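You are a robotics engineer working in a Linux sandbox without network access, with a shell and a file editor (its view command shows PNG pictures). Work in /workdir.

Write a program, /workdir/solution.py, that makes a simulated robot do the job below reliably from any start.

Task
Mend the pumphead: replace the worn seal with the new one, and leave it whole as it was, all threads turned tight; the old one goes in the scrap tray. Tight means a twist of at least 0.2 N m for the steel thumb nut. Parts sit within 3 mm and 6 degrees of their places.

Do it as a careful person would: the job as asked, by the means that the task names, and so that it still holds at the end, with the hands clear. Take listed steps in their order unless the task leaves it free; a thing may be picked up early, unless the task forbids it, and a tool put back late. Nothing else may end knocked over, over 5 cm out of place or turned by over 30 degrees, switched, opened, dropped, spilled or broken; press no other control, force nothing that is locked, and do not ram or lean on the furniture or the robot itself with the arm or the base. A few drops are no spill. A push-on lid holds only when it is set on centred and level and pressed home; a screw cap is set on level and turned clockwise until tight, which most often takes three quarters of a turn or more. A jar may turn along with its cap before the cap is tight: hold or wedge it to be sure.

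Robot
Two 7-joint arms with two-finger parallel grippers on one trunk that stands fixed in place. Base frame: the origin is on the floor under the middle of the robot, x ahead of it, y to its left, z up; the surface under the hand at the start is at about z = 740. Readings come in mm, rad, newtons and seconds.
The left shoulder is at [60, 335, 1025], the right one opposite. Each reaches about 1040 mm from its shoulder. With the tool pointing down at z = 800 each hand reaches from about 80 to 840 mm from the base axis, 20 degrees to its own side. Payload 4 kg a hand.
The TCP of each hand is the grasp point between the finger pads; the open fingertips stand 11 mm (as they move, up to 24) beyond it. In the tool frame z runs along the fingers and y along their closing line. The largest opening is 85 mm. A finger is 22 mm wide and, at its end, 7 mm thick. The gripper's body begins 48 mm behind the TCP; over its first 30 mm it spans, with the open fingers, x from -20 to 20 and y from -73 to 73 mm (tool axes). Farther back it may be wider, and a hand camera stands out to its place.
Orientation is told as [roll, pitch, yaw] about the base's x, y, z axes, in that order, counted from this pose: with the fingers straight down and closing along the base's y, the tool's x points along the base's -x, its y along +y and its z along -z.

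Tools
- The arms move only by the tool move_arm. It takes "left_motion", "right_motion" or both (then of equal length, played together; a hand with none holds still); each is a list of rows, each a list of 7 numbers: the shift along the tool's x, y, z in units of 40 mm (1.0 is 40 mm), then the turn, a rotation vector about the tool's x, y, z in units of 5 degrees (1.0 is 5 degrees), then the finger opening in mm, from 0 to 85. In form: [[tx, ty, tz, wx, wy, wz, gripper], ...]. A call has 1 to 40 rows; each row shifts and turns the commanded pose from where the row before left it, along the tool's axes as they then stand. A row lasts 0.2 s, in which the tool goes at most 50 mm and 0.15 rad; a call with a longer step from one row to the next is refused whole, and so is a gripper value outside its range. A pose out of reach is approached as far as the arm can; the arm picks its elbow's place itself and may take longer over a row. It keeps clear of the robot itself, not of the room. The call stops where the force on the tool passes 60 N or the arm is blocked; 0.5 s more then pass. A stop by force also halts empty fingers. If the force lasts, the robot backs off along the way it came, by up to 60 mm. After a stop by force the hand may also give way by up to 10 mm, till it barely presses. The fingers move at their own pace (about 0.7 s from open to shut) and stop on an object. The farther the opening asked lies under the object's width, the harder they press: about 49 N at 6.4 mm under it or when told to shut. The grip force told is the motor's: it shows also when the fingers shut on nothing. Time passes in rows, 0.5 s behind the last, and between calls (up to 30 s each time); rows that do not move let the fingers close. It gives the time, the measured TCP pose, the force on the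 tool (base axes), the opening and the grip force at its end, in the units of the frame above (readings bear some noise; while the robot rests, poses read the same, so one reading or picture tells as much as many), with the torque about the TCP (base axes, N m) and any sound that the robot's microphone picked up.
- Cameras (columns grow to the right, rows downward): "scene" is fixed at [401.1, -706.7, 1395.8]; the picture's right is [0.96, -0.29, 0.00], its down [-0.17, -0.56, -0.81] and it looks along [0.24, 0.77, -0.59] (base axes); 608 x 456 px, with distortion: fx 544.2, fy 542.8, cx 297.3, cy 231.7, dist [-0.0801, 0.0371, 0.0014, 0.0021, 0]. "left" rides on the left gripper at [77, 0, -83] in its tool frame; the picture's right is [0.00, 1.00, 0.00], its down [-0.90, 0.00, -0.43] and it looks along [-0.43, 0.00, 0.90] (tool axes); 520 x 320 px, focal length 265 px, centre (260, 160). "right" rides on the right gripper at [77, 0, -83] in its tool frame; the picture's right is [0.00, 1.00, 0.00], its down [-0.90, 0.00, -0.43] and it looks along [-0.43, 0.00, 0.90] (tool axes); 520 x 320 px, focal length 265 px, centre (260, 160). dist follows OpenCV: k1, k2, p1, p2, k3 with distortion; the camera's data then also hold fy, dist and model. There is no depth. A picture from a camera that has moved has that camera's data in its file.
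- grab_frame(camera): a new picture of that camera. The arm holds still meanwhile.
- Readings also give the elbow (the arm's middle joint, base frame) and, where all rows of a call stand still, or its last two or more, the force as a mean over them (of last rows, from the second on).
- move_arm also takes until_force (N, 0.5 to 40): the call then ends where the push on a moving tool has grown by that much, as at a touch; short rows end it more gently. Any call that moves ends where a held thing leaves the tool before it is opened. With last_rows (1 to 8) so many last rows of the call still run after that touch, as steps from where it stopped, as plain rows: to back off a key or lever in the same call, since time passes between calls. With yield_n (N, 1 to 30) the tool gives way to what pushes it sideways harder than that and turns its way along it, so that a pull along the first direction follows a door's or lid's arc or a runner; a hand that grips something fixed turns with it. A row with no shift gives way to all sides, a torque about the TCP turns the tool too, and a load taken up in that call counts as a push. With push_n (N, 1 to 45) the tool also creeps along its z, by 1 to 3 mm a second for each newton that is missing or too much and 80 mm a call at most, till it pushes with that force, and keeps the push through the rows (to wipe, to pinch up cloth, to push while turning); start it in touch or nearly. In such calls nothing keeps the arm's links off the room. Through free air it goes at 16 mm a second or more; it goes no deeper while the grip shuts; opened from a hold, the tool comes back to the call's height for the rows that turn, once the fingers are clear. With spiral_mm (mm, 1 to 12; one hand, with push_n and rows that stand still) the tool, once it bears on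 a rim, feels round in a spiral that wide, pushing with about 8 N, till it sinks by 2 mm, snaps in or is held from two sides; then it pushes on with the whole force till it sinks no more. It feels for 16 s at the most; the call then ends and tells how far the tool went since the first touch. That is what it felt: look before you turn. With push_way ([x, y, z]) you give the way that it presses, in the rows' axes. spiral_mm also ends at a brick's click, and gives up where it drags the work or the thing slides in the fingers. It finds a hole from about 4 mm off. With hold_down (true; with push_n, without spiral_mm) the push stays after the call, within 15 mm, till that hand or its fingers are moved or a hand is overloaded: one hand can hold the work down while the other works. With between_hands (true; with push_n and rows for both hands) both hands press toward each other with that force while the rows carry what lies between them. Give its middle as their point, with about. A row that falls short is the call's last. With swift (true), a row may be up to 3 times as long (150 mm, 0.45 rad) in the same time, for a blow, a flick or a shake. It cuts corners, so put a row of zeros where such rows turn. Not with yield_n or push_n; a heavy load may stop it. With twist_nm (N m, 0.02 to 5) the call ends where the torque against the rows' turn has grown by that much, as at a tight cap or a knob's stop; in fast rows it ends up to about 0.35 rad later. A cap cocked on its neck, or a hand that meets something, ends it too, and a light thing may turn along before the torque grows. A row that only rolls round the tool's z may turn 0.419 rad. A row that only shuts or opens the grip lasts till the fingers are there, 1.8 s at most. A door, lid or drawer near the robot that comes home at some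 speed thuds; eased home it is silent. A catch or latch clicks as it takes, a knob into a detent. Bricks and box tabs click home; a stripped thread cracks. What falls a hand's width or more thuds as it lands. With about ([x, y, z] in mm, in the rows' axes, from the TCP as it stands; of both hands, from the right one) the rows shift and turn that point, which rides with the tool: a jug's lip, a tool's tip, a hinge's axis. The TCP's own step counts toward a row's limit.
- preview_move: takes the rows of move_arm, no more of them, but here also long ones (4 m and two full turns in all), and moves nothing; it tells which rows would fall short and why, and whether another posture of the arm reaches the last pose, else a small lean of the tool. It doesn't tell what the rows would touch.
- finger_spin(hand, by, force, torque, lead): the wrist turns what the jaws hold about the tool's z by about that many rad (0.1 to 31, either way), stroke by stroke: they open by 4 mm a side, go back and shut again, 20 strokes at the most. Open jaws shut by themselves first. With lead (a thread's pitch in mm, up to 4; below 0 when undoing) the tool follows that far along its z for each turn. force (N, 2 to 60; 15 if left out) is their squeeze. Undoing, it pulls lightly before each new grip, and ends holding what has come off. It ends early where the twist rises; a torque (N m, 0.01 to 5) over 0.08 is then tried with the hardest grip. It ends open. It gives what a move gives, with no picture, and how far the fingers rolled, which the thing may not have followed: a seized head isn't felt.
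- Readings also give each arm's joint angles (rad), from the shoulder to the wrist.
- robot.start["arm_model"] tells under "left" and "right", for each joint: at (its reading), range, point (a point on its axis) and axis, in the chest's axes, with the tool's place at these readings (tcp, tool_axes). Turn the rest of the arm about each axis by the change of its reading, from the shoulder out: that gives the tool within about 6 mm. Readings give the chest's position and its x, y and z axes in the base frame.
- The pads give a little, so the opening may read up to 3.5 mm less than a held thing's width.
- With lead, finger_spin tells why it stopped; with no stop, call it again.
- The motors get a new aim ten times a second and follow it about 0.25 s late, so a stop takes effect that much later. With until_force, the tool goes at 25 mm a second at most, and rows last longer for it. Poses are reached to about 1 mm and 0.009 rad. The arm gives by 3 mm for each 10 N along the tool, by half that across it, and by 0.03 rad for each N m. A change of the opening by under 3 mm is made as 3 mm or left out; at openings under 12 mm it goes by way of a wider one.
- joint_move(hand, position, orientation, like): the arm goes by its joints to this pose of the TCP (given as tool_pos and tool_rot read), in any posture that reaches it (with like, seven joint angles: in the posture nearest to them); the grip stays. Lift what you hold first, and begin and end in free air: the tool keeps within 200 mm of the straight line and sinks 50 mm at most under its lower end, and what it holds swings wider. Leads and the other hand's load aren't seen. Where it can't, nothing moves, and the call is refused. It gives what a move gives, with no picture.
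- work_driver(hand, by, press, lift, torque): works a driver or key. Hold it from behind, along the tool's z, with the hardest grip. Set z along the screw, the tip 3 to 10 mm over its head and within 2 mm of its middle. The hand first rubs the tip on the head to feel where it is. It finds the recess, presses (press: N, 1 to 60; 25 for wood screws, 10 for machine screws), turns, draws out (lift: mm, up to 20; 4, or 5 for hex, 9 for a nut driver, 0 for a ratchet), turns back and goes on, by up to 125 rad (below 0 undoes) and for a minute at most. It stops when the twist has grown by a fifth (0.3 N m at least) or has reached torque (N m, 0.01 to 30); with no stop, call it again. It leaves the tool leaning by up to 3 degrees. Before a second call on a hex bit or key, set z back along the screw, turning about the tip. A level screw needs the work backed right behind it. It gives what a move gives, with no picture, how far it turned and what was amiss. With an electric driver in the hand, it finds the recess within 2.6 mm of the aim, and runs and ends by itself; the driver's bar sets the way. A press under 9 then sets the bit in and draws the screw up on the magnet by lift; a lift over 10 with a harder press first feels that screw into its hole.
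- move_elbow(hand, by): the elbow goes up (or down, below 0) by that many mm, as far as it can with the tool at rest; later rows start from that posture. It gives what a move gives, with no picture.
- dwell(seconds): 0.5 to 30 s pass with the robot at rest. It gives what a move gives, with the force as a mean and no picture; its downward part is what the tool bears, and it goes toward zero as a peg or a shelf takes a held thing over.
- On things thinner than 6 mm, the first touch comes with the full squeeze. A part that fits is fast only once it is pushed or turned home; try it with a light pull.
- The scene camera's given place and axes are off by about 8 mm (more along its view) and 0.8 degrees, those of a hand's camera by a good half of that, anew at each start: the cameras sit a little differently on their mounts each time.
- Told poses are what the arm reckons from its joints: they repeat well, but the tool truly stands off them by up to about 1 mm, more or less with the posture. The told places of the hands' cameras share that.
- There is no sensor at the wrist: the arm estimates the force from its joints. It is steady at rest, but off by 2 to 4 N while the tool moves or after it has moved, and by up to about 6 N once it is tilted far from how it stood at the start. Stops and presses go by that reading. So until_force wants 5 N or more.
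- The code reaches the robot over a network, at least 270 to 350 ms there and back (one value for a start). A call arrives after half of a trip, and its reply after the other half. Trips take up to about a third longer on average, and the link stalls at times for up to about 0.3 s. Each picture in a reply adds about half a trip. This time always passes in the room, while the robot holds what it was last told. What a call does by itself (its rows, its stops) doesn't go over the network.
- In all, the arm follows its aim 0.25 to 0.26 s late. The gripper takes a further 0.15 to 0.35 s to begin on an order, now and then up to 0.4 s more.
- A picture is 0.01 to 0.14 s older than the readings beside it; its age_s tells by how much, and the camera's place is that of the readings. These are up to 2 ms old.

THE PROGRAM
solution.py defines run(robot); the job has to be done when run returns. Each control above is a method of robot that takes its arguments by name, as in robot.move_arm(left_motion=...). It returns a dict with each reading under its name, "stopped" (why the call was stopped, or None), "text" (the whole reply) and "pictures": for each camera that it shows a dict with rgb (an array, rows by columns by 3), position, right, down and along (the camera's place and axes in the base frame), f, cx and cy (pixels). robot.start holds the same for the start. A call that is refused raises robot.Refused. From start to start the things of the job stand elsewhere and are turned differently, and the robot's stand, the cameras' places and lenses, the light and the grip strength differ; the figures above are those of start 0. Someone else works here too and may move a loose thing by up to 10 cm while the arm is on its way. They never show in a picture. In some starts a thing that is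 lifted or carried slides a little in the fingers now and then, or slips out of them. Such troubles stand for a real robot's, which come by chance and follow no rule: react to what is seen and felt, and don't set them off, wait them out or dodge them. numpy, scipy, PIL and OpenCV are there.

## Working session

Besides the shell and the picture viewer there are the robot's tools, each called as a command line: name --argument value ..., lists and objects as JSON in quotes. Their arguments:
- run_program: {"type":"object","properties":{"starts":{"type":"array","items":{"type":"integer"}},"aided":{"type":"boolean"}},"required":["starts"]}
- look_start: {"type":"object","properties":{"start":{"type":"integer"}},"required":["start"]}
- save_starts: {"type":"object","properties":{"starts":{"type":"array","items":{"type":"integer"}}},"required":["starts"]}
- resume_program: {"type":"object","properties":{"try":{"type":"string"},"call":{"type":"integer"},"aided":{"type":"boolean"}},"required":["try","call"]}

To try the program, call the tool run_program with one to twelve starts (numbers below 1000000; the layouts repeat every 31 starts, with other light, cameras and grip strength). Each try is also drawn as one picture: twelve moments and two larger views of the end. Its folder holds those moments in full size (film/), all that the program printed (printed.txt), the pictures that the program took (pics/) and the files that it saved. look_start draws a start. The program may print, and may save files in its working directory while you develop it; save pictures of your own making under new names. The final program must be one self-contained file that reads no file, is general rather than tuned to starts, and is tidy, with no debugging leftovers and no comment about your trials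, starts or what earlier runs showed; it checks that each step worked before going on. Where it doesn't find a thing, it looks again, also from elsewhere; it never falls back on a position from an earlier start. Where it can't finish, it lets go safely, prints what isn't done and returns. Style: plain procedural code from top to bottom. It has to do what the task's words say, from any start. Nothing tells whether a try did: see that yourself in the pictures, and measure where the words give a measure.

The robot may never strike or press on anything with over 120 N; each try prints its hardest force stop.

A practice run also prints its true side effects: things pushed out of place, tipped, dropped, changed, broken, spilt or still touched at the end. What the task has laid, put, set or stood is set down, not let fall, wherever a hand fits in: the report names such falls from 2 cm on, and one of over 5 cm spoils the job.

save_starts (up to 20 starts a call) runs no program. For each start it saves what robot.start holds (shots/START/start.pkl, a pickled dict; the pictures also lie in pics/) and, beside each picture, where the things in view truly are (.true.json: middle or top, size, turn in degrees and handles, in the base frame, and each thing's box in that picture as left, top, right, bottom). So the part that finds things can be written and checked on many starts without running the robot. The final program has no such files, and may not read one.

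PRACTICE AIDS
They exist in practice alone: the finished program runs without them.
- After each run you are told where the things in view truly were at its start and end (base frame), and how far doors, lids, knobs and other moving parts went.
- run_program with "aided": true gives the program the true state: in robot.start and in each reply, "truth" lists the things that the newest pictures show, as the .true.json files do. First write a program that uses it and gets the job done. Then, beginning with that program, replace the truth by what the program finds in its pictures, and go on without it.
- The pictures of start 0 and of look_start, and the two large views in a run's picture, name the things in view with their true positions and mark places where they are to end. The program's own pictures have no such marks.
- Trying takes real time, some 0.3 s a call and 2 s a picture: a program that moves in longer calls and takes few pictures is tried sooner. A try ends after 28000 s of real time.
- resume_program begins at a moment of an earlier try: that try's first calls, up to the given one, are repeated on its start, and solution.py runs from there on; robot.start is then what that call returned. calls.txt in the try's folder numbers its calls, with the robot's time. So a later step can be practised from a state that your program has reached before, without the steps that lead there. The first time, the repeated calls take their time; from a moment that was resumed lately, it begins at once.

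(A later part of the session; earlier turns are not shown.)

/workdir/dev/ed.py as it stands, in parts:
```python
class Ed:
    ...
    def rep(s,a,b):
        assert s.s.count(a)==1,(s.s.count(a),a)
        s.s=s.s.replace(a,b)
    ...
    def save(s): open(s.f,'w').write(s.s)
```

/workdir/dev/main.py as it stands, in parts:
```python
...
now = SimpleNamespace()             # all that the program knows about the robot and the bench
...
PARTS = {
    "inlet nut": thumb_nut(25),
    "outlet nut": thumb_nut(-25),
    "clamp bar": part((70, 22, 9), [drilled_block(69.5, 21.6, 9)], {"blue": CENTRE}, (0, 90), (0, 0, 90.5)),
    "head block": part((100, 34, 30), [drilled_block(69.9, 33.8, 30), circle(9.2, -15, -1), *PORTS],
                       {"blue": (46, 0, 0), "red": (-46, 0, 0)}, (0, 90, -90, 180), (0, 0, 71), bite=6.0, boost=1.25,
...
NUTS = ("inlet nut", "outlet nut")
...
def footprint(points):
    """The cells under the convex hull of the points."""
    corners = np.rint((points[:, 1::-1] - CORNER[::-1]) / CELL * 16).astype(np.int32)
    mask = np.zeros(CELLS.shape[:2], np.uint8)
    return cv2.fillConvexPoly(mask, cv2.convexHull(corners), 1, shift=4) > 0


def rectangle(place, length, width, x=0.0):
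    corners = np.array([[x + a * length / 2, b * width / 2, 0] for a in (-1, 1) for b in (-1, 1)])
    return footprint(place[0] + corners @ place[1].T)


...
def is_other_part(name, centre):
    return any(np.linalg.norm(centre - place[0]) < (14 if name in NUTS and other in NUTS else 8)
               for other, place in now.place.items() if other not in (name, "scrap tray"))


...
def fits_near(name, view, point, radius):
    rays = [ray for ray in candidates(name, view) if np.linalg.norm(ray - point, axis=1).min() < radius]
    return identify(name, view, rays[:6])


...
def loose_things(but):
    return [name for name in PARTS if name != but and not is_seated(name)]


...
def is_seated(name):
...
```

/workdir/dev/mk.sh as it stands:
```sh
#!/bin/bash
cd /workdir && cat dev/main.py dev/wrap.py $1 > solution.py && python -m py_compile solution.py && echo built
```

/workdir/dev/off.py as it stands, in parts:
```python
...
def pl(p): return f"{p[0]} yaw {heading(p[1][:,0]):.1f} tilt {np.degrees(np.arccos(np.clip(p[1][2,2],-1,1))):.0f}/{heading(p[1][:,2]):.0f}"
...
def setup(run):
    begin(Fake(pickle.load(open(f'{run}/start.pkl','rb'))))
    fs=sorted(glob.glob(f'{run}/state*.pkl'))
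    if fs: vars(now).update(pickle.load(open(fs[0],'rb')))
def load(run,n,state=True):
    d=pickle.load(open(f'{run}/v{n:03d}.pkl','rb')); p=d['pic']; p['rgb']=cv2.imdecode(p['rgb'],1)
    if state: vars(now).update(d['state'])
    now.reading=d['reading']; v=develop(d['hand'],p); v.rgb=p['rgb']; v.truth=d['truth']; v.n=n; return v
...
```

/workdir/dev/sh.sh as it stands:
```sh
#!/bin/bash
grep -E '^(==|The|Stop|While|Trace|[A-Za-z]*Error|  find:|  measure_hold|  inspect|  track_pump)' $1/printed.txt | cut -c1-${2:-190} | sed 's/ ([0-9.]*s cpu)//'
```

```bash
cd /workdir; dev/sh.sh runs/037_start115 200 | tail -60; echo ------; dev/sh.sh runs/037_start117 200 | tail -40
```

```text
  inspect: inlet nut q=0.57 g=0.224 [600.  -79.9 747.4] yaw 5.7 tilt 0/0 from [601.3 -82.1 741.4]
  find: inlet nut [600.  -79.9 747.4] yaw 5.7 tilt 0/0 TRUE [600. -80. 747.] yaw -86.0 tilt 0 err [-0.   0.1  0.4]
  inspect: outlet nut q=0.43 g=0.231 [ 625.4 -134.1  749.6] yaw -90.4 tilt 86/179 from [ 627.3 -136.5  749.4]
  find: outlet nut [ 625.4 -134.1  749.6] yaw -90.4 tilt 86/179 TRUE [ 628. -134.  753.] yaw -90.0 tilt 90 err [-2.6 -0.1 -3.4]
  find: clamp bar [ 550.1 -149.   744.1] yaw 90.2 tilt 0/0 TRUE [ 550. -149.  744.] yaw -90.0 tilt 0 err [ 0.1 -0.   0.1]
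  find: head block [520.4 -19.9 754.6] yaw 90.5 tilt 0/0 TRUE [520. -19. 755.] yaw -90.0 tilt 0 err [ 0.4 -0.9 -0.4]
  find: worn seal [ 675.7 -256.9  748.1] yaw -179.9 tilt 0/0 TRUE [ 676. -257.  748.] yaw -90.0 tilt 0 err [-0.3  0.1  0.1]
  find: scrap tray [ 676.5 -259.2  750. ] yaw -25.0 tilt 0/0 TRUE [ 676. -259.  751.] yaw -115.0 tilt 0 err [ 0.5 -0.2 -1. ]
  measure_hold: new seal off [ 0.   0.  21.9] lean 0.0 TRUE [ 687. -100.  861.] yaw 173.0 tilt 180 err [ 0.9 -0.6 -0.3]
  track_pump: [ 688.4 -100.2  739.6] yaw 90.1 tilt 0/0 TRUE [([688.0, -100.0, 789.0], -90.0)]
  track_pump: [ 688.4 -100.2  739.6] yaw 90.1 tilt 0/0 TRUE [([688.0, -100.0, 789.0], -90.0)]
  find: new seal [688.2 -99.4 808.1] yaw 90.1 tilt 0/0 TRUE [ 688. -100.  808.] yaw 174.0 tilt 180 err [0.2 0.6 0.1]
== head block -> seat at call 326, 963s
  find: head block [520.5 -19.3 754.6] yaw 90.1 tilt 0/0 TRUE [520. -19. 755.] yaw -90.0 tilt 0 err [ 0.5 -0.3 -0.4]
  measure_hold: head block off [ 0.4 -0.  17.1] lean 0.0 TRUE [ 688. -100.  871.] yaw -90.0 tilt 0 err [-0.1 -0.1  0.1]
  track_pump: [ 688.4 -100.2  739.6] yaw 90.1 tilt 0/0 TRUE [([688.0, -100.0, 789.0], -90.0)]
  track_pump: [ 688.4 -100.2  739.6] yaw 90.1 tilt 0/0 TRUE [([688.0, -100.0, 789.0], -90.0)]
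  find: head block [ 688.2 -100.1  810.6] yaw 90.8 tilt 0/0 TRUE [ 688. -100.  811.] yaw -90.0 tilt 0 err [ 0.2 -0.1 -0.4]
== clamp bar -> seat at call 343, 1000s
  find: clamp bar [ 550.1 -148.9  744.1] yaw 90.4 tilt 0/0 TRUE [ 550. -149.  744.] yaw -90.0 tilt 0 err [0.1 0.1 0.1]
The clamp bar: it slipped out of the fingers.
  track_pump: [ 688.4 -100.2  739.6] yaw 90.1 tilt 0/0 TRUE [([688.0, -100.0, 789.0], -90.0)]
  inspect: clamp bar q=0.37 g=0.174 [ 624.6 -124.8  756.5] yaw -19.9 tilt 86/71 from [ 624.5 -125.1  750.3]
  find: clamp bar [ 624.6 -124.8  756.5] yaw -19.9 tilt 86/71 TRUE [ 625. -124.  756.] yaw -19.0 tilt 87 err [-0.4 -0.8  0.5]
  find: inlet nut [599.8 -79.7 747.4] yaw 5.7 tilt 0/0 TRUE [600. -80. 747.] yaw -86.0 tilt 0 err [-0.2  0.3  0.4]
  inspect: outlet nut q=0.49 g=0.243 [ 626.9 -145.4  752.2] yaw 109.2 tilt 87/-179 from [ 626.  -144.7  749.2]
  find: outlet nut [ 626.9 -145.4  752.2] yaw 109.2 tilt 87/-179 TRUE [ 627. -146.  753.] yaw -90.0 tilt 90 err [-0.1  0.6 -0.8]
  find: worn seal [ 676.3 -257.   748.1] yaw -179.9 tilt 0/0 TRUE [ 676. -257.  748.] yaw -90.0 tilt 0 err [ 0.3 -0.   0.1]
  find: scrap tray [ 676.6 -258.9  750. ] yaw -24.9 tilt 0/0 TRUE [ 676. -259.  751.] yaw -115.0 tilt 0 err [ 0.6  0.1 -1. ]
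  measure_hold: inlet nut off [ 0.  -0.  20.4] lean 2.6 TRUE [589. -60. 786.] yaw -91.0 tilt 0 err [ 0.7  0.1 -0.1]
  find: clamp bar [ 625.2 -125.   756.5] yaw -19.7 tilt 86/71 TRUE [ 625. -124.  756.] yaw -19.0 tilt 87 err [ 0.2 -1.   0.5]
  measure_hold: inlet nut off [-0.3 -0.  19.8] lean 0.0 TRUE [589. -60. 786.] yaw -92.0 tilt 1 err [0.8 0.2 0.1]
  inspect: clamp bar q=0.39 g=0.192 [ 625.  -125.   756.5] yaw 160.9 tilt 87/71 from [ 622.4 -120.2  742.1]
  find: clamp bar [ 625.  -125.   756.5] yaw 160.9 tilt 87/71 TRUE [ 625. -124.  756.] yaw -19.0 tilt 87 err [ 0.  -1.   0.5]
  measure_hold: inlet nut off [-0.3 -0.  19.8] lean 0.0 TRUE [590. -60. 786.] yaw -92.0 tilt 1 err [-0.2  0.  -0.1]
  find: clamp bar [ 625.  -124.9  756.5] yaw 160.7 tilt 87/71 TRUE [ 625. -124.  756.] yaw -19.0 tilt 87 err [ 0.  -0.9  0.5]
  measure_hold: inlet nut off [-0.  -0.  20.6] lean 3.2 TRUE [590. -60. 786.] yaw -92.0 tilt 0 err [ 0.2  0.3 -0.8]
  find: clamp bar [ 624.6 -124.8  756.5] yaw 161.2 tilt 87/72 TRUE [ 625. -124.  756.] yaw -19.0 tilt 87 err [-0.4 -0.8  0.5]
  measure_hold: inlet nut off [-1.1 -0.  19.8] lean 0.0 TRUE [590. -60. 787.] yaw 80.0 tilt 1 err [ 1.2 -1.2 -0.7]
  find: clamp bar [ 624.6 -124.8  756.5] yaw 161.4 tilt 87/72 TRUE [ 625. -124.  756.] yaw -19.0 tilt 87 err [-0.4 -0.8  0.5]
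  measure_hold: inlet nut off [-0.  -0.  18.7] lean -8.8 TRUE [590. -59. 787.] yaw 79.0 tilt 1 err [ 0.7 -1.3  0.4]
  find: clamp bar [ 624.5 -124.9  756.5] yaw 161.0 tilt 87/72 TRUE [ 625. -124.  756.] yaw -19.0 tilt 87 err [-0.5 -0.9  0.5]
  measure_hold: inlet nut off [ 0.6 -0.  19.8] lean 0.0 TRUE [589. -59. 786.] yaw 92.0 tilt 1 err [ 0.7 -0.6  0.1]
  find: clamp bar [ 624.4 -124.6  756.5] yaw 161.2 tilt 87/72 TRUE [ 625. -124.  756.] yaw -19.0 tilt 87 err [-0.6 -0.6  0.5]
  measure_hold: inlet nut off [-0.4 -0.  19.8] lean 0.0 TRUE [589. -59. 786.] yaw 92.0 tilt 0 err [ 0.9 -0.5 -0.2]
  find: clamp bar [ 624.7 -124.9  756.5] yaw 161.1 tilt 87/72 TRUE [ 625. -124.  756.] yaw -19.0 tilt 87 err [-0.3 -0.9  0.5]
  measure_hold: inlet nut off [ 0.4 -0.  19.8] lean 0.0 TRUE [589. -59. 786.] yaw 92.0 tilt 0 err [ 0.9 -0.4  0.1]
  find: clamp bar [ 624.7 -124.9  756.5] yaw 161.2 tilt 87/72 TRUE [ 625. -124.  756.] yaw -19.0 tilt 87 err [-0.3 -0.9  0.5]
  measure_hold: inlet nut off [ 0.1 -0.  19.8] lean 0.0 TRUE [590. -60. 786.] yaw 92.0 tilt 0 err [ 0.1 -0.3  0.2]
  find: clamp bar [ 624.5 -124.6  756.5] yaw 161.1 tilt 87/72 TRUE [ 625. -124.  756.] yaw -19.0 tilt 87 err [-0.5 -0.6  0.5]
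  measure_hold: inlet nut off [-0.6 -0.  19.8] lean 0.0 TRUE [591. -61. 786.] yaw 91.0 tilt 0 err [-0.5  0.4  1. ]
  find: clamp bar [ 624.9 -125.   756.5] yaw 161.3 tilt 87/72 TRUE [ 625. -124.  756.] yaw -19.0 tilt 87 err [-0.1 -1.   0.5]
  measure_hold: inlet nut off [-1.1 -0.  19.8] lean 0.0 TRUE [589. -60. 786.] yaw 91.0 tilt 0 err [ 0.9 -1.   0.5]
  find: clamp bar [ 624.7 -124.6  756.5] yaw 161.5 tilt 87/72 TRUE [ 625. -124.  756.] yaw -19.0 tilt 87 err [-0.3 -0.6  0.5]
  measure_hold: inlet nut off [-0.6 -0.  19.8] lean 0.0 TRUE [589. -60. 786.] yaw 91.0 tilt 1 err [ 1.1 -0.2  0.2]
  find: clamp bar [ 624.3 -124.7  756.5] yaw 161.0 tilt 87/71 TRUE [ 625. -124.  756.] yaw -19.0 tilt 87 err [-0.7 -0.7  0.5]
  measure_hold: inlet nut off [ 0.1 -0.  19.8] lean 0.0 TRUE [589. -59. 786.] yaw 91.0 tilt 1 err [ 0.4 -0.9 -0. ]
  find: clamp bar [ 624.8 -124.7  756.5] yaw 161.3 tilt 87/72 TRUE [ 625. -124.  756.] yaw -19.0 tilt 87 err [-0.2 -0.7  0.5]
Stopped: the clamp bar could not be brought to its place. Not done: clamp bar (seat), outlet nut (seat), inlet nut (seat).
  measure_hold: inlet nut off [-0.7 -0.  19.8] lean 0.0 TRUE [589. -59. 787.] yaw 90.0 tilt 0 err [ 1.8 -1.4 -1.1]
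------
  find: worn seal [639.4  50.4 808.1] yaw 89.9 tilt 0/0 TRUE [638.  50. 808.] yaw -91.0 tilt 0 err [1.4 0.4 0.1]
The worn seal: it slipped out of the fingers.
  find: scrap tray [ 651.2 -174.4  750.2] yaw -5.1 tilt 0/0 TRUE [ 651. -174.  751.] yaw -95.0 tilt 0 err [ 0.2 -0.4 -0.8]
  inspect: worn seal q=0.64 g=0.377 [660.  -76.3 745.5] yaw -7.8 tilt 0/0 from [661.  -75.8 742.4]
  find: worn seal [660.  -76.3 745.5] yaw -7.8 tilt 0/0 TRUE [660. -76. 744.] yaw -160.0 tilt 0 err [-0.  -0.3  1.5]
  find: inlet nut [527.7   0.4 747.7] yaw 2.1 tilt 0/0 TRUE [527.   1. 747.] yaw 107.0 tilt 0 err [ 0.7 -0.6  0.7]
  inspect: outlet nut None from [594.1 -14.3 767.6]
  find: outlet nut [541.2  20.7 747.1] yaw 149.9 tilt 0/0 TRUE [527.   1. 747.] yaw 107.0 tilt 0 err [14.2 19.7  0.1]
  find: clamp bar [552.6 -17.2 744.1] yaw 58.5 tilt 0/0 TRUE [552. -17. 744.] yaw -122.0 tilt 0 err [ 0.6 -0.2  0.1]
  find: head block [511.7  53.8 754.9] yaw 63.0 tilt 180/-27 TRUE [511.  54. 755.] yaw -117.0 tilt 180 err [ 0.7 -0.2 -0.1]
  find: new seal [464.5 235.7 744.3] yaw 154.9 tilt 0/0 TRUE [464. 236. 744.] yaw 76.0 tilt 0 err [ 0.5 -0.3  0.3]
  find: scrap tray [ 650.9 -175.   750.2] yaw -5.0 tilt 0/0 TRUE [ 651. -174.  751.] yaw -95.0 tilt 0 err [-0.1 -1.  -0.8]
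  measure_hold: worn seal off [-1.  -0.  21.9] lean 0.0 TRUE [ 651. -176.  781.] yaw -171.0 tilt 0 err [0.  0.1 1.2]
  find: scrap tray [ 651.3 -174.4  750.2] yaw -5.1 tilt 0/0 TRUE [ 651. -174.  751.] yaw -95.0 tilt 0 err [ 0.3 -0.4 -0.8]
  find: worn seal [ 651.2 -175.2  748.1] yaw 14.9 tilt 0/0 TRUE [ 651. -175.  748.] yaw 174.0 tilt 0 err [ 0.2 -0.2  0.1]
== new seal -> seat at call 280, 808s
  find: new seal [464.3 235.5 744.3] yaw 154.9 tilt 0/0 TRUE [464. 236. 744.] yaw 76.0 tilt 0 err [ 0.3 -0.5  0.3]
  measure_hold: new seal off [ 0.  -0.  22.2] lean 4.0 TRUE [637.  49. 861.] yaw 96.0 tilt 0 err [ 0.5  0.7 -0.5]
  track_pump: [638.8  50.1 739.6] yaw 89.9 tilt 0/0 TRUE [([638.0, 50.0, 789.0], -90.0)]
  track_pump: [638.8  50.1 739.6] yaw 89.9 tilt 0/0 TRUE [([638.0, 50.0, 789.0], -90.0)]
  find: new seal [638.3  50.1 808.1] yaw 89.9 tilt 0/0 TRUE [638.  50. 808.] yaw 96.0 tilt 0 err [0.3 0.1 0.1]
== head block -> seat at call 298, 858s
  find: head block [512.   53.9 754.9] yaw 63.0 tilt 180/-27 TRUE [511.  54. 755.] yaw -117.0 tilt 180 err [ 1.  -0.1 -0.1]
  measure_hold: head block off [ 1.   0.  24.1] lean -150.0 TRUE [469.  91. 799.] yaw -120.0 tilt 105 err [ 0.9 -0.6  0.3]
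  inspect: head block q=0.43 g=0.214 [472.9  89.1 756.9] yaw 60.4 tilt 90/150 from [473.3  89.6 756.2]
  find: head block [472.9  89.1 756.9] yaw 60.4 tilt 90/150 TRUE [472.  89. 757.] yaw -120.0 tilt 90 err [ 0.9  0.1 -0.1]
  measure_hold: head block off [-1.3 -0.  26.1] lean -59.7 TRUE [460. 100. 796.] yaw -120.0 tilt 15 err [ 1.2 -0.3 -0.2]
  inspect: head block q=0.48 g=0.238 [470.8  89.6 755. ] yaw 60.6 tilt 0/0 from [470.8  89.8 754.5]
  find: head block [470.8  89.6 755. ] yaw 60.6 tilt 0/0 TRUE [470.  90. 755.] yaw -119.0 tilt 0 err [ 0.8 -0.4 -0. ]
The head block: it slipped out of the fingers.
  track_pump: [638.8  50.1 739.6] yaw 89.9 tilt 0/0 TRUE [([638.0, 50.0, 789.0], -90.0)]
  inspect: head block None from [634.1  24.3 856.9]
  inspect: head block None from [629.4  56.2 829.8]
  inspect: head block None from [632.1  38.9 832.2]
  inspect: head block None from [643.5  50.8 827.6]
  inspect: head block None from [636.1  48.9 816.7]
  inspect: head block None from [643.3  45.9 825.7]
  inspect: head block None from [651.5  45.  790.4]
  inspect: head block None from [636.1  47.1 833.3]
Stopped: the head block was not found. Not done: head block (seat), clamp bar (seat), outlet nut (seat), inlet nut (seat).
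```

```bash
cd /workdir; ls runs/037_start117 runs/037_start117/film; ls runs/037_start117/pics | tail -20; tail -30 runs/037_start117/printed.txt | cut -c1-260; cat dev/wrap.py | head -120
```

```text
runs/037_start117:
calls.txt
film
film.png
map.png
pics
printed.txt
solution.py
start.pkl
state043.pkl
state103.pkl
state163.pkl
state191.pkl
state225.pkl
state280.pkl
state298.pkl
v005.pkl
v007.pkl
v010.pkl
v012.pkl
v014.pkl
v016.pkl
v018.pkl
v020.pkl
v023.pkl
v025.pkl
v027.pkl
v029.pkl
v036.pkl
v038.pkl
v041.pkl
v043.pkl
v046.pkl
v096.pkl
v103.pkl
v106.pkl
v156.pkl
v163.pkl
v166.pkl
v179.pkl
v181.pkl
v184.pkl
v186.pkl
v188.pkl
v191.pkl
v194.pkl
v205.pkl
v207.pkl
v209.pkl
v211.pkl
v213.pkl
v216.pkl
v219.pkl
v222.pkl
v225.pkl
v227.pkl
v230.pkl
v243.pkl
v245.pkl
v247.pkl
v250.pkl
v252.pkl
v255.pkl
v257.pkl
v260.pkl
v262.pkl
v265.pkl
v272.pkl
v278.pkl
v280.pkl
v283.pkl
v290.pkl
v298.pkl
v301.pkl
v309.pkl
v316.pkl
v318.pkl
v326.pkl
v334.pkl
v336.pkl
v347.pkl
v349.pkl
v351.pkl
v353.pkl
v355.pkl
v357.pkl
v359.pkl
v361.pkl
v363.pkl
v365.pkl
v367.pkl
v369.pkl
v371.pkl
v373.pkl
v375.pkl
v377.pkl
v379.pkl
v381.pkl
v383.pkl
v385.pkl
v387.pkl
v389.pkl
v392.pkl
v394.pkl
v396.pkl
v398.pkl
v401.pkl
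v403.pkl
v406.pkl
v408.pkl
v411.pkl
v413.pkl
v415.pkl
v417.pkl
v419.pkl
v421.pkl
v424.pkl
v426.pkl
v428.pkl
v430.pkl
v432.pkl
v434.pkl

runs/037_start117/film:
00_0s.png
01_50s.png
02_127s.png
03_183s.png
04_265s.png
05_371s.png
06_584s.png
07_806s.png
08_1070s.png
09_1324s.png
10_1581s.png
11_1776s.png
471_left.json
471_left.png
473_left.json
473_left.png
475_left.json
475_left.png
477_left.json
477_left.png
480_right.json
480_right.png
482_right.json
482_right.png
484_right.json
484_right.png
486_right.json
486_right.png
489_right.json
489_right.png
491_right.json
491_right.png
   [409] 1678s r n=15 p=[ 450.  -460.9 1030.5] r=[  0.   -0.2 -59.8] j7=1.95 F=[ 0.5  0.5 -1.3] Tz=0.08 o=85.2 g=0.1   
   [410] 1682s l n=9 p=[700.5 389.7 920.9] r=[ 0.   0.  20.3] j7=3.00 F=[-2.6  0.8 -0.1] Tz=-0.2 o=85.2 g=0.0   
   [411] picture left
   [412] 1690s l n=26 p=[699.9 390.3 920.2] r=[   0.     0.2 -159.9] j7=0.07 F=[-0.8 -1.   2.1] Tz=0.16 o=85.2 g=0.0   
   [413] picture left
   [414] 1697s l n=26 p=[540.8 389.4 920.1] r=[-0.3 -0.1 21.9] j7=2.96 F=[-1.9  0.2  0.9] Tz=-0.09 o=85.2 g=0.0   
   [415] picture left
   [416] 1704s l n=26 p=[540.3 388.6 919.4] r=[   0.2    0.1 -157.7] j7=0.24 F=[-3.9 -1.   1.1] Tz=0.19 o=85.2 g=0.1   
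   [417] picture left
   [418] 1711s l n=26 p=[380.4 389.8 920.2] r=[ 0.1  0.1 25.7] j7=2.97 F=[-1.7 -0.9  0.4] Tz=-0.05 o=85.2 g=0.1   
   [419] picture left
   [420] 1718s l n=26 p=[380.5 388.9 920.3] r=[   0.1    0.  -154.1] j7=0.06 F=[-1.5 -0.3  1.9] Tz=-0.04 o=85.2 g=0.2   
   [421] picture left
   [422] 1724s l n=21 p=[ 450.7  459.5 1028.8] r=[ 0.  -0.2 59.9] j7=2.54 F=[-1.3 -1.  -0.3] Tz=-0.09 o=85.2 g=0.1   
   [423] 1727s r n=9 p=[ 700.  -390.2  919.9] r=[ -0.1   0.2 -20.4] j7=2.52 F=[ 0.3  1.  -0.2] Tz=0.19 o=85.2 g=0.0   
   [424] picture right
   [425] 1734s r n=26 p=[ 700.4 -390.6  920.2] r=[  0.    0.  159.5] j7=-0.45 F=[ 0.8 -1.  -0.9] Tz=0.21 o=85.2 g=0.2   
   [426] picture right
   [427] 1741s r n=26 p=[ 539.4 -390.6  919.4] r=[  0.1  -0.2 -22. ] j7=2.17 F=[ 1.4 -0.3 -0.9] Tz=0.36 o=85.2 g=0.2   
   [428] picture right
   [429] 1748s r n=26 p=[ 539.2 -390.9  920.1] r=[ -0.2  -0.1 158. ] j7=-0.52 F=[ 0.9 -0.8 -1. ] Tz=0.25 o=85.2 g=0.0   
   [430] picture right
  identify: head block points 1 q=0.16 g=0.021 [545.1 -34.3 771.4] yaw -86.7 tilt 90/3; q=0.17 g=0.021 [542.9 -23.5 763.7] yaw -86.3 tilt 90/4; q=0.17 g=0.021 [543.3 -17.6 759.6] yaw -88.0 tilt 90/-178 (7.4s cpu)
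   [431] 1762s r n=26 p=[ 379.4 -390.3  919.4] r=[ -0.2  -0.3 -25.3] j7=2.00 F=[0.9 0.3 0.1] Tz=0.12 o=85.2 g=0.0   
   [432] picture right
   [433] 1769s r n=26 p=[ 379.7 -391.   919.9] r=[  0.1   0.  154.4] j7=-0.49 F=[ 1.8 -0.1 -1.2] Tz=0.11 o=85.2 g=0.0   
   [434] picture right
Stopped: the head block was not found. Not done: head block (seat), clamp bar (seat), outlet nut (seat), inlet nut (seat).
   [435] 1775s r n=21 p=[ 450.5 -460.6 1031.2] r=[  0.1   0.  -60. ] j7=1.87 F=[ 0.7 -1.  -1.5] Tz=0.1 o=85.2 g=0.2   
                                                                                                                                                                                                                                                                    


# ======== development wrapper (not part of the final program) ========
import pickle as _pk, time as _tm, traceback as _tb
np.set_printoptions(precision=1, suppress=True, linewidth=200)
_D = SimpleNamespace(n=0, pic=0, truth={}, depth=0)
def _state():
    return {k: v for k, v in vars(now).items() if k not in ('robot', 'reading', 'random')}
class _Robot:
    def __init__(s, r):
        s.r = r; s.start = r.start; s.Refused = r.Refused; s.note(r.start)
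    def note(s, r):
        if r.get('truth'):
            names = {o['name'] for o in r['truth']}
            for n in names: _D.truth[n] = [o for o in r['truth'] if o['name'] == n]
            _D.last = names
    def move_arm(s, **k):
        r = s.r.move_arm(**k); _D.n += 1
        h = 'left' if 'left_motion' in k else 'right'
        opt = {a: b for a, b in k.items() if not a.endswith('_motion')}
        ex = [l for l in r['text'].split('\n') if not l.startswith(('left_', 'right_', 'chest', 'clock', 'left joints', 'right joints', 'stopped in row')) and l.strip()]
        print(f"   [{_D.n}] {r['clock']:.0f}s {h[0]} n={len(k[h+'_motion'])} p={np.array(r[h+'_tool_pos'])} r={np.degrees(r[h+'_tool_rot'])} j7={r[h+'_joint angles'][6]:.2f} F={np.array(r[h+'_contact_force'])} Tz={r[h+'_torque'][2]} o={r[h+'_opening']} g={r[h+'_grip_force']} {opt or ''} {'STOP '+r['stopped'][:70] if r['stopped'] else ''} {str(ex)[:200] if ex else ''}")
        return r
    def joint_move(s, **k):
        r = s.r.joint_move(**k); _D.n += 1; h = k['hand']
        print(f"   [{_D.n}] {r['clock']:.0f}s joint_move {h} p={np.array(r[h+'_tool_pos'])} r={np.degrees(r[h+'_tool_rot'])} q={r[h+'_joint angles']} {r['stopped']}")
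        return r
    def grab_frame(s, camera):
        r = s.r.grab_frame(camera=camera); _D.n += 1; s.note(r)
        p = dict(r['pictures'][camera]); p['rgb'] = cv2.imencode('.png', p['rgb'])[1]
        st = _state(); st.pop('ground', None); st.pop('tall', None); st.pop('bare', None)
        _pk.dump({'pic': p, 'hand': camera, 'reading': {k: v for k, v in now.reading.items() if k not in ('pictures', 'truth')}, 'truth': r.get('truth'), 'state': st}, open(f'v{_D.n:03d}.pkl', 'wb'))
        print(f"   [{_D.n}] picture {camera}")
        return r
_TN = {'inlet nut': 'steel thumb nut', 'outlet nut': 'steel thumb nut', 'head block': 'steel head block', 'new seal': 'seal', 'scrap tray': 'scrap tray'}
def _true(name, c):
    n = _TN.get(name, name); os = _D.truth.get(n, [])
    if not os: return ''
    o = min(os, key=lambda o: np.linalg.norm(np.array(o.get('centre', o.get('top'))) - c))
    t = np.array(o.get('centre', o.get('top')))
    return f"TRUE {t} yaw {o.get('yaw')} tilt {o.get('tilt')} err {c - t}" + ('' if n in _D.last else ' (stale)')
def _trace(fn, show):
    f = globals()[fn]
    def g(*a, **k):
        t = _tm.process_time()
        r = f(*a, **k)
        try:
            m = show(r, *a, **k)
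            if m: print(f"  {fn}: {m} ({_tm.process_time()-t:.1f}s cpu)")
        except Exception: _tb.print_exc()
        return r
    globals()[fn] = g
def _pl(p): return f"{p[0]} yaw {heading(p[1][:,0]):.1f} tilt {np.degrees(np.arccos(np.clip(p[1][2,2],-1,1))):.0f}/{heading(p[1][:,2]):.0f}"
_trace('find', lambda r, n, **k: f"{n} {_pl(now.place[n])} {_true(n, now.place[n][0])}")
_trace('fit', lambda r, v, e, p, s, t, *a: ((t == 1000 and len(a) == 0) or len(a) == 2 or e is PUMP_EDGES or e is BASE_EDGES) and f"spread {s} q={r.quality:.2f} g={r.gain:.3f} {_pl(r.place)}")
_trace('identify', lambda r, n, v, p: len(p) and f"{n} points {len(p)} " + '; '.join(f"q={f.quality:.2f} g={f.gain:.3f} {_pl(f.place)}" for f in r[:3]))
_trace('inspect', lambda r, n, v, f: f"{n} {r and 'q=%.2f g=%.3f %s' % (r.quality, r.gain, _pl(r.place))} from {f.place[0]}")
_trace('calibrate', lambda r, h, v: f"{h} {r} mount {np.round(now.mount[h],2).tolist()} pump {_pl(now.pump[h])} table {now.table:.1f}")
_trace('plan_grasp', lambda r, n, h, l: f"{n} {h} {'L' if l else 'X'} tip {r[2].tip} cost {r[0]:.2f} pose {r[1]} off {r[2].offset} lean {r[2].lean:.0f} facing {r[2].facing}")
_trace('plan_release', lambda r, h, hold, g, near: f"{hold.name} {h} {g} {r}")
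_trace('measure_hold', lambda r, v: f"{now.hold.name} off {now.hold.offset} lean {now.hold.lean:.1f} {_true(now.hold.name, measured(v.hand)[0] + measured(v.hand)[1] @ now.hold.offset)}")
_trace('track_pump', lambda r, v: f"{_pl(now.pump[v.hand])} TRUE {[(o['centre'], o['yaw']) for o in _D.truth.get('wash housing', [])]}")
_trace('lower', lambda r, *a, **k: f"{r:.1f}")
_bring = bring
def bring(name, goal):
    print(f"== {name} -> {goal} at call {_D.n}, {now.reading['clock']:.0f}s")
    _pk.dump(_state(), open(f'state{_D.n:03d}.pkl', 'wb'))
    return _bring(name, goal)
_map = map_bench
def map_bench(views):
    _map(views)
    h = relief() - now.table
    im = np.dstack([np.clip(h * 10, 0, 255), now.bare * 120, np.clip(h, 0, 255)]).astype(np.uint8)
    cv2.imwrite('map.png', im[::-1, ::-1])
_run = run
def run(robot):
    _pk.dump({k: v for k, v in robot.start.items()}, open('start.pkl', 'wb'))
    try: (_resume if '_resume' in globals() else _run)(_Robot(robot))
    except Exception: print(_tb.format_exc())
    print(' ' * 3000 + '.')
```

```bash
cd /workdir; grep -n "head block: it slipped" runs/037_start117/printed.txt; awk '/The head block: it slipped/{c++} c>=2' runs/037_start117/printed.txt | head -30 | cut -c1-420; cat dev/off.py; python3 - <<'E'
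import pickle
for n in (334,336,347,349,351):
    d=pickle.load(open(f'/workdir/runs/037_start117/v{n}.pkl','rb'))
    print(n,[(o['name'],o.get('centre',o.get('top')),o.get('yaw'),o.get('tilt')) for o in d['truth'] if 'head' in o['name'] or 'seal' in o['name']])
E
```

```text
336:The head block: it slipped out of the fingers.
672:The head block: it slipped out of the fingers.
The head block: it slipped out of the fingers.
   [346] 1022s l n=2 p=[637.5  49.7 947.1] r=[-0.1  0.3 86.1] j7=1.32 F=[-2.7  0.   0. ] Tz=-0.12 o=60.0 g=0.2   
   [347] picture left
  fit: spread (0.3, 0.3, 0, 0, 0, 0.2) q=0.37 g=0.309 [638.4  49.7 739.6] yaw 90.0 tilt 0/0 (0.0s cpu)
  fit: spread (8, 8, 0, 0, 0, 6) q=0.37 g=0.308 [638.4  49.7 739.6] yaw 90.0 tilt 0/0 (0.2s cpu)
  track_pump: [638.8  50.1 739.6] yaw 89.9 tilt 0/0 TRUE [([638.0, 50.0, 789.0], -90.0)] (0.3s cpu)
  identify: head block points 2 q=0.23 g=0.065 [634.1  24.3 856.9] yaw 89.4 tilt 90/-1; q=0.23 g=0.065 [634.1  24.3 857.4] yaw 89.4 tilt 90/179; q=0.13 g=0.057 [633.9  27.4 849.2] yaw 89.7 tilt 0/0 (7.4s cpu)
   [348] 1033s l n=12 p=[633.6  23.5 971.4] r=[  0.1   0.1 164.1] j7=-0.03 F=[-1.6  0.4  2.1] Tz=-0.01 o=60.0 g=0.0   
   [349] picture left
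  identify: head block points 1 q=0.17 g=0.066 [634.1  25.4 860.3] yaw 89.8 tilt 90/180; q=0.21 g=0.064 [634.1  24.3 857.9] yaw 89.6 tilt 90/-0; q=0.11 g=0.040 [633.9  27.4 848.6] yaw 89.5 tilt 180/-0 (3.8s cpu)
  identify: head block points 1 q=0.26 g=0.121 [644.1  41.3 831. ] yaw 90.1 tilt 90/-180; q=0.27 g=0.119 [644.5  41.2 831.6] yaw 90.7 tilt 90/1; q=0.29 g=0.109 [642.9  41.3 832.2] yaw 88.9 tilt 0/0 (22.7s cpu)
  fit: spread (1, 1, 2, 4, 4, 2) q=0.19 g=0.057 [644.4  42.2 832.1] yaw 91.9 tilt 92/2 (0.3s cpu)
  fit: spread (2, 2, 4, 0, 0, 2) q=0.19 g=0.031 [643.   40.9 833.1] yaw 89.2 tilt 0/0 (0.3s cpu)
  inspect: head block None from [634.1  24.3 856.9] (32.4s cpu)
   [350] 1070s l n=25 p=[638.1  50.  919.1] r=[  0.   -0.1 -10.8] j7=2.90 F=[ 0.8 -0.5  2.4] Tz=-0.01 o=85.2 g=0.0   
   [351] picture left
  identify: head block points 2 q=0.18 g=0.117 [629.   55.5 830.3] yaw 90.2 tilt 90/0; q=0.17 g=0.110 [628.1  46.4 832.6] yaw 89.8 tilt 90/-0; q=0.19 g=0.104 [629.2  55.5 830. ] yaw 89.7 tilt 90/180 (27.3s cpu)
   [352] 1099s l n=1 p=[642.4  51.5 910.8] r=[  0.    0.  -13.7] j7=2.96 F=[-2.5 -0.4  1.4] Tz=-0.22 o=60.0 g=0.1   
   [353] picture left
  identify: head block points 1 q=0.13 g=0.109 [629.4  56.2 829.8] yaw 90.0 tilt 90/-0; q=0.24 g=0.098 [635.3  48.8 819.2] yaw 90.7 tilt 0/0; q=0.14 g=0.091 [630.1  55.2 827.9] yaw 90.1 tilt 90/-180 (17.0s cpu)
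   [354] 1120s l n=10 p=[629.4  55.8 945.2] r=[ 0.  -0.1 56.5] j7=1.82 F=[-0.6 -0.1  0.6] Tz=-0.03 o=60.0 g=0.1   
   [355] picture left
  identify: head block points 1 q=0.14 g=0.109 [629.3  56.3 829.8] yaw 90.2 tilt 90/0; q=0.15 g=0.098 [629.5  56.2 829.7] yaw 90.2 tilt 90/-180; q=0.20 g=0.086 [635.1  51.4 816.8] yaw 91.6 tilt 0/0 (17.4s cpu)
  identify: head block points 1 q=0.23 g=0.119 [632.9  41.4 829.3] yaw 88.2 tilt 90/-2; q=0.21 g=0.113 [647.1  62.1 784.7] yaw 90.2 tilt 0/0; q=0.24 g=0.112 [633.   41.4 829.2] yaw 88.4 tilt 90/178 (21.1s cpu)
  fit: spread (1, 1, 2, 4, 4, 2) q=0.22 g=0.051 [636.4  41.7 826.4] yaw 92.5 tilt 80/1 (0.3s cpu)
  fit: spread (2, 2, 4, 0, 0, 2) q=0.20 g=0.050 [635.5  41.7 819.3] yaw 90.7 tilt 0/0 (0.3s cpu)
  inspect: head block None from [629.4  56.2 829.8] (43.9s cpu)
   [356] 1152s l n=1 p=[633.6  54.5 939.7] r=[ 0.  -0.1 56.4] j7=1.82 F=[-0.5 -1.4  1.7] Tz=-0.13 o=60.0 g=0.1   
   [357] picture left
  identify: head block points 1 q=0.21 g=0.124 [632.1  38.9 832.2] yaw 89.4 tilt 90/-1; q=0.22 g=0.113 [631.9  38.9 833.2] yaw 89.3 tilt 90/179; q=0.17 g=0.086 [630.   31.4 845.3] yaw 89.9 tilt 90/-0 (22.1s cpu)
"""offline helpers"""
import sys,pickle,glob,json,time; sys.path.insert(0,'/workdir/dev')
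import main as M
from main import *
np.set_printoptions(precision=1,suppress=True,linewidth=200)
class Fake:
    Refused=RuntimeError
    def __init__(s,st): s.start=st
def old(f):
    d=pickle.load(open(f'/workdir/runs/{f}.pkl','rb')); now.reading=d['r']; v=develop('right',d['pic']); v.rgb=d['pic']['rgb']; return v
def setup0():
    begin(Fake(pickle.load(open('/workdir/shots/0/start.pkl','rb'))))
    now.mount['right']=np.r_[-3.6,.54,-8.54,np.degrees([.00224,.00017,.0038])]
    now.table=739.05; now.pump={h:(np.array([687.3,-49.6,739.05]),turn('z',90)) for h in SIDE}; now.tall=np.zeros(CELLS.shape[:2],bool)
def draw(v,E,place,im=None,sc=3,col=(0,0,255)):
    if im is None: im=cv2.resize(v.rgb[:,:,::-1],None,fx=sc,fy=sc,interpolation=cv2.INTER_CUBIC)
    X=E@place[1].T; P=X[:,0]+place[0]; to=v.eye-P; to/=np.linalg.norm(to,axis=1,keepdims=True)
    seen=np.maximum((X[:,2]*to).sum(1),(X[:,3]*to).sum(1))>.1
    for q in project(v,P)[seen]: cv2.circle(im,tuple(np.round(((q+.5)*sc-.5)*8).astype(int)),8,col,-1,cv2.LINE_AA,3)
    return im
def pl(p): return f"{p[0]} yaw {heading(p[1][:,0]):.1f} tilt {np.degrees(np.arccos(np.clip(p[1][2,2],-1,1))):.0f}/{heading(p[1][:,2]):.0f}"
def grid(ims,cols,out):
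    H=max(i.shape[0] for i in ims);W=max(i.shape[1] for i in ims)
    ims=[np.pad(i,((0,H-i.shape[0]),(0,W-i.shape[1]),(0,0))) for i in ims]
    while len(ims)%cols: ims.append(np.zeros_like(ims[0]))
    cv2.imwrite(out,np.vstack([np.hstack(ims[i:i+cols]) for i in range(0,len(ims),cols)]))
def setup(run):
    begin(Fake(pickle.load(open(f'{run}/start.pkl','rb'))))
    fs=sorted(glob.glob(f'{run}/state*.pkl'))
    if fs: vars(now).update(pickle.load(open(fs[0],'rb')))
def load(run,n,state=True):
    d=pickle.load(open(f'{run}/v{n:03d}.pkl','rb')); p=d['pic']; p['rgb']=cv2.imdecode(p['rgb'],1)
    if state: vars(now).update(d['state'])
    now.reading=d['reading']; v=develop(d['hand'],p); v.rgb=p['rgb']; v.truth=d['truth']; v.n=n; return v
def paint(v):
    im=v.rgb[:,:,::-1].copy(); im[~v.clear]=im[~v.clear]//2+np.uint8([60,0,60])
    for c,col in dict(table=(0,160,0),board=(120,120,0),yellow=(0,255,255),brown=(0,100,255),blue=(255,0,0),red=(0,0,255)).items(): im[v.colour[c]]=im[v.colour[c]]//2+np.uint8(col)//2
    return im
TN={'inlet nut':'steel thumb nut','outlet nut':'steel thumb nut','head block':'steel head block','new seal':'seal'}
def trues(v,name):
    out=[]
    for o in v.truth or []:
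        if o['name']==TN.get(name,name):
            out.append((np.array(o['centre'],float),turn('z',o['yaw']+(180 if name=='head block' else 90 if name=='scrap tray' else 0)),o['tilt']))
    return out
def crop(v,E,place,half=40,sc=6,dots=True):
    im=draw(v,E if dots else E[:0],place,sc=sc); c=(project(v,place[0])*sc).astype(int); h=half*sc
    im=np.pad(im,((h,h),(h,h),(0,0))); c=np.clip(c,0,[im.shape[1]-2*h-1,im.shape[0]-2*h-1]); return im[c[1]:c[1]+2*h,c[0]:c[0]+2*h]
334 [('seal', [638.0, 50.0, 808.0], 96.0, 0), ('steel head block', [470.0, 90.0, 755.0], -119.0, 0)]
336 [('seal', [638.0, 50.0, 808.0], 96.0, 0), ('steel head block', [470.0, 90.0, 755.0], -119.0, 0)]
347 [('seal', [638.0, 50.0, 808.0], 102.0, 0), ('steel head block', [637.0, 50.0, 811.0], -90.0, 0)]
349 [('seal', [638.0, 50.0, 808.0], 102.0, 0), ('steel head block', [637.0, 50.0, 811.0], -90.0, 0), ('worn seal', [651.0, -175.0, 748.0], 174.0, 0)]
351 [('seal', [638.0, 50.0, 808.0], 102.0, 0), ('steel head block', [637.0, 50.0, 811.0], -90.0, 0), ('worn seal', [651.0, -175.0, 748.0], 174.0, 0)]
```

```bash
cd /workdir/dev; cat ed.py; PYTHONPATH=. python3 - <<'E'
from ed import Ed
e=Ed()
e.rep('''def is_other_part(name, centre):
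    return any(np.linalg.norm(centre - place[0]) < (14 if name in NUTS and other in NUTS else 8)
               for other, place in now.place.items() if other not in (name, "scrap tray"))
''','''def is_other_part(name, centre):
    """Tells whether another part is known to be there. The head block shares its place with the seal in it."""
    others = [other for other in now.place if other not in (name, "scrap tray")
              and not (name == "head block" and is_seated(other))]
    return any(np.linalg.norm(centre - now.place[other][0]) < (14 if name in NUTS and other in NUTS else 8)
               for other in others)
''')
e.rep('''    neighbours = [other for other in loose_things(name) if other not in ("worn seal", "scrap tray")
                  and np.linalg.norm(now.place[other][0] - now.place[name][0]) < 80]
''','''    neighbours = [other for other in loose_things(name) if other not in ("worn seal", "scrap tray")
                  and cdist(body_of(name)[:, :2], body_of(other)[:, :2]).min() < 28]
''')
e.rep('''from scipy.spatial.transform import Rotation
''','''from scipy.spatial.distance import cdist
from scipy.spatial.transform import Rotation
''')
e.rep('''def relief(without=None):''','''def body_of(name):
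    centre, axes = now.place[name]
    return centre + PARTS[name].body @ axes.T


def relief(without=None):''')
e.rep('''    for name, (centre, axes) in now.place.items():
        if name == without or (now.hold and name == now.hold.name):
            continue
        points = centre + PARTS[name].body @ axes.T
        under = footprint(points)
        if name == "scrap tray":
            floor = rectangle((centre, axes), 108, 78)
''','''    for name, place in now.place.items():
        if name == without or (now.hold and name == now.hold.name):
            continue
        points = body_of(name)
        under = footprint(points)
        if name == "scrap tray":
            floor = rectangle(place, 108, 78)
''')
e.save()
E
cat > t_117.py <<'E'
from off import *
run='/workdir/runs/037_start117'; setup(run)
for n in (347,349,351,353):
    v=load(run,n); name='head block'
    fits=fits_near(name,v,now.place[name][0],130)
    print(n,[f"q={f.quality:.2f} g={f.gain:.3f} {pl(f.place)}" for f in fits[:3]])
E
python3 t_117.py
grep -n "plan_grasp" ../runs/037_start115/printed.txt | tail -12 | cut -c1-200; ls ../runs/037_start115/v*.pkl | tail -40 | xargs -n1 basename | tr '\n' ' '
```

```text
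class Ed:
    def __init__(s,f='main.py'): s.f=f; s.s=open(f).read()
    def rep(s,a,b):
        assert s.s.count(a)==1,(s.s.count(a),a)
        s.s=s.s.replace(a,b)
    def all(s,a,b):
        assert a in s.s,a
        s.s=s.s.replace(a,b)
    def sub(s,start,end,new):
        i=s.s.index(start); j=s.s.index(end,i); s.s=s.s[:i]+new+s.s[j:]
    def save(s): open(s.f,'w').write(s.s)
347 ['q=0.40 g=0.221 [638.2  49.6 810.7] yaw 89.7 tilt 0/0', 'q=0.17 g=0.065 [634.2  25.4 860.5] yaw 89.8 tilt 90/-0', 'q=0.23 g=0.064 [634.1  24.3 857.3] yaw 89.6 tilt 90/180']
349 ['q=0.42 g=0.236 [638.3  49.4 811.5] yaw 90.3 tilt 0/0', 'q=0.42 g=0.235 [638.2  49.4 811.2] yaw 90.2 tilt 0/0', 'q=0.41 g=0.232 [638.5  49.1 812.3] yaw 89.9 tilt 0/0']
351 ['q=0.46 g=0.251 [637.7  49.6 811.3] yaw 90.0 tilt 0/0', 'q=0.46 g=0.251 [637.6  49.6 811.4] yaw 90.0 tilt 0/0', 'q=0.45 g=0.249 [637.6  49.7 811.6] yaw 89.8 tilt 0/0']
353 ['q=0.43 g=0.232 [637.8  49.5 810.9] yaw 90.0 tilt 0/0', 'q=0.43 g=0.232 [637.8  49.4 810.6] yaw 90.0 tilt 0/0', 'q=0.36 g=0.217 [637.8  49.4 810.6] yaw 90.0 tilt 180/-0']
1316:  plan_grasp: clamp bar left L tip 0 cost 1614.01 pose [ 627.  -118.3  851.7   71.3  -45. ] off [-62.5   0.   72.1] lean 42 facing 90 (0.0s cpu)
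1318:  plan_grasp: clamp bar left X tip 90 cost 37.16 pose [ 605.8 -118.5  778.5  -18.3    0. ] off [-20.  -0.  22.] lean -10 facing 180 (0.0s cpu)
1320:  plan_grasp: clamp bar right L tip 0 cost 1260.75 pose [ 618.4 -143.5  790.5 -108.7  -45. ] off [-10.   -0.   38.1] lean -132 facing 270 (0.0s cpu)
1322:  plan_grasp: clamp bar right X tip 90 cost 37.05 pose [ 605.8 -118.5  778.5  -18.3    0. ] off [-20.  -0.  22.] lean -10 facing 180 (0.0s cpu)
1324:  plan_grasp: inlet nut left L tip 0 cost 0.11 pose [589.4 -59.8 766.9 115.1   0. ] off [ 0.   0.  19.8] lean 0 facing 90 (0.5s cpu)
1325:  plan_grasp: inlet nut left X tip 0 cost 30.53 pose [589.4 -59.8 766.9  45.1   0. ] off [ 0.   0.  19.8] lean 0 facing 180 (0.0s cpu)
1326:  plan_grasp: inlet nut right L tip 0 cost 0.01 pose [589.4 -59.8 766.9 -44.9   0. ] off [ 0.   0.  19.8] lean 0 facing 270 (0.3s cpu)
1327:  plan_grasp: inlet nut right X tip 0 cost 30.69 pose [ 589.4  -59.8  766.9 -134.9    0. ] off [ 0.   0.  19.8] lean 0 facing 0 (0.0s cpu)
1328:  plan_grasp: outlet nut left L tip 0 cost 1183.29 pose [ 620.4 -145.4  799.8  180.5  -45. ] off [-29.    0.   38.3] lean 42 facing 90 (0.1s cpu)
1329:  plan_grasp: outlet nut left X tip 90 cost 1062.37 pose [ 627.1 -159.2  776.3   90.5   10. ] off [-9.5 -0.  26.2] lean 10 facing 180 (0.0s cpu)
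1330:  plan_grasp: outlet nut right L tip 0 cost 1183.33 pose [ 620.4 -145.4  799.8 -179.5  -45. ] off [-29.    0.   38.3] lean 42 facing 90 (0.1s cpu)
1331:  plan_grasp: outlet nut right X tip 90 cost 60.78 pose [ 627.1 -159.2  776.3  -89.5  -10. ] off [ 9.5  0.  26.2] lean -10 facing 0 (0.0s cpu)
v336.pkl v343.pkl v346.pkl v357.pkl v360.pkl v363.pkl v367.pkl v371.pkl v373.pkl v375.pkl v383.pkl v389.pkl v397.pkl v403.pkl v406.pkl v414.pkl v420.pkl v428.pkl v435.pkl v443.pkl v449.pkl v457.pkl v463.pkl v471.pkl v477.pkl v485.pkl v491.pkl v499.pkl v505.pkl v513.pkl v519.pkl v527.pkl v533.pkl v541.pkl v547.pkl v555.pkl v561.pkl v569.pkl v575.pkl v583.pkl 
```

```bash
cd /workdir; awk 'length>120{print FILENAME": "FNR": "length}' dev/main.py; python3 -m pyflakes dev/main.py 2>&1 | head; python3 - <<'E'
import ast,re
s=open('/workdir/dev/main.py').read(); t=ast.parse(s)
names=[n.name for n in t.body if isinstance(n,(ast.FunctionDef,ast.ClassDef))]
for n in t.body:
    if isinstance(n,ast.Assign):
        for x in ast.walk(n.targets[0]):
            if isinstance(x,ast.Name): names.append(x.id)
    if isinstance(n,(ast.Import,ast.ImportFrom)): names+= [a.asname or a.name for a in n.names]
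print([n for n in names if len(re.findall(r'\b'+n+r'\b',s))<2])
E
cat dev/drill.py; cp dev/main.py dev/main_v8.py; dev/mk.sh dev/drill.py
```

```text
python3.13: No module named pyflakes
[]

# ======== drop drill (development only) ========
_DROP = SimpleNamespace(rng=None, count={}, P=0.45, most=1)
_follow = follow
def follow(hand, poses, **options):
    if _DROP.rng is None:
        _DROP.rng = np.random.default_rng(int(now.robot.start['pictures']['left']['rgb'].sum()) + _SEED)
    poses = np.array(poses)
    if now.hold and not options and np.linalg.norm((poses[-1] - pose_of(hand))[:2]) > 40:
        key = (now.hold.name, _D.step)
        if _DROP.count.get(key, 0) < _DROP.most and _DROP.rng.random() < _DROP.P:
            _DROP.count[key] = _DROP.count.get(key, 0) + 1
            k = int(_DROP.rng.integers(0, len(poses)))
            if k: _follow(hand, poses[:k])
            print(f"DRILL drop {key} at {measured(hand)[0]} pump {now.pump[hand][0]}")
            now.robot.move_arm(**{hand + '_motion': [[0, 0, 0, 0, 0, 0, float(min(85, now.hold.width + 12))]] * 3})
            now.robot.move_arm(**{hand + '_motion': [[0, 0, 0, 0, 0, 0, 0]] * 2})
            poses = poses[k:]
    return _follow(hand, poses, **options)
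_bring2 = bring
def bring(name, goal):
    _D.step = goal
    return _bring2(name, goal)
_SEED = 4
_look3 = look
def look(hand):
    if now.reading['clock'] > 4200: raise Unfinished('DRILL time limit')
    return _look3(hand)
built
```

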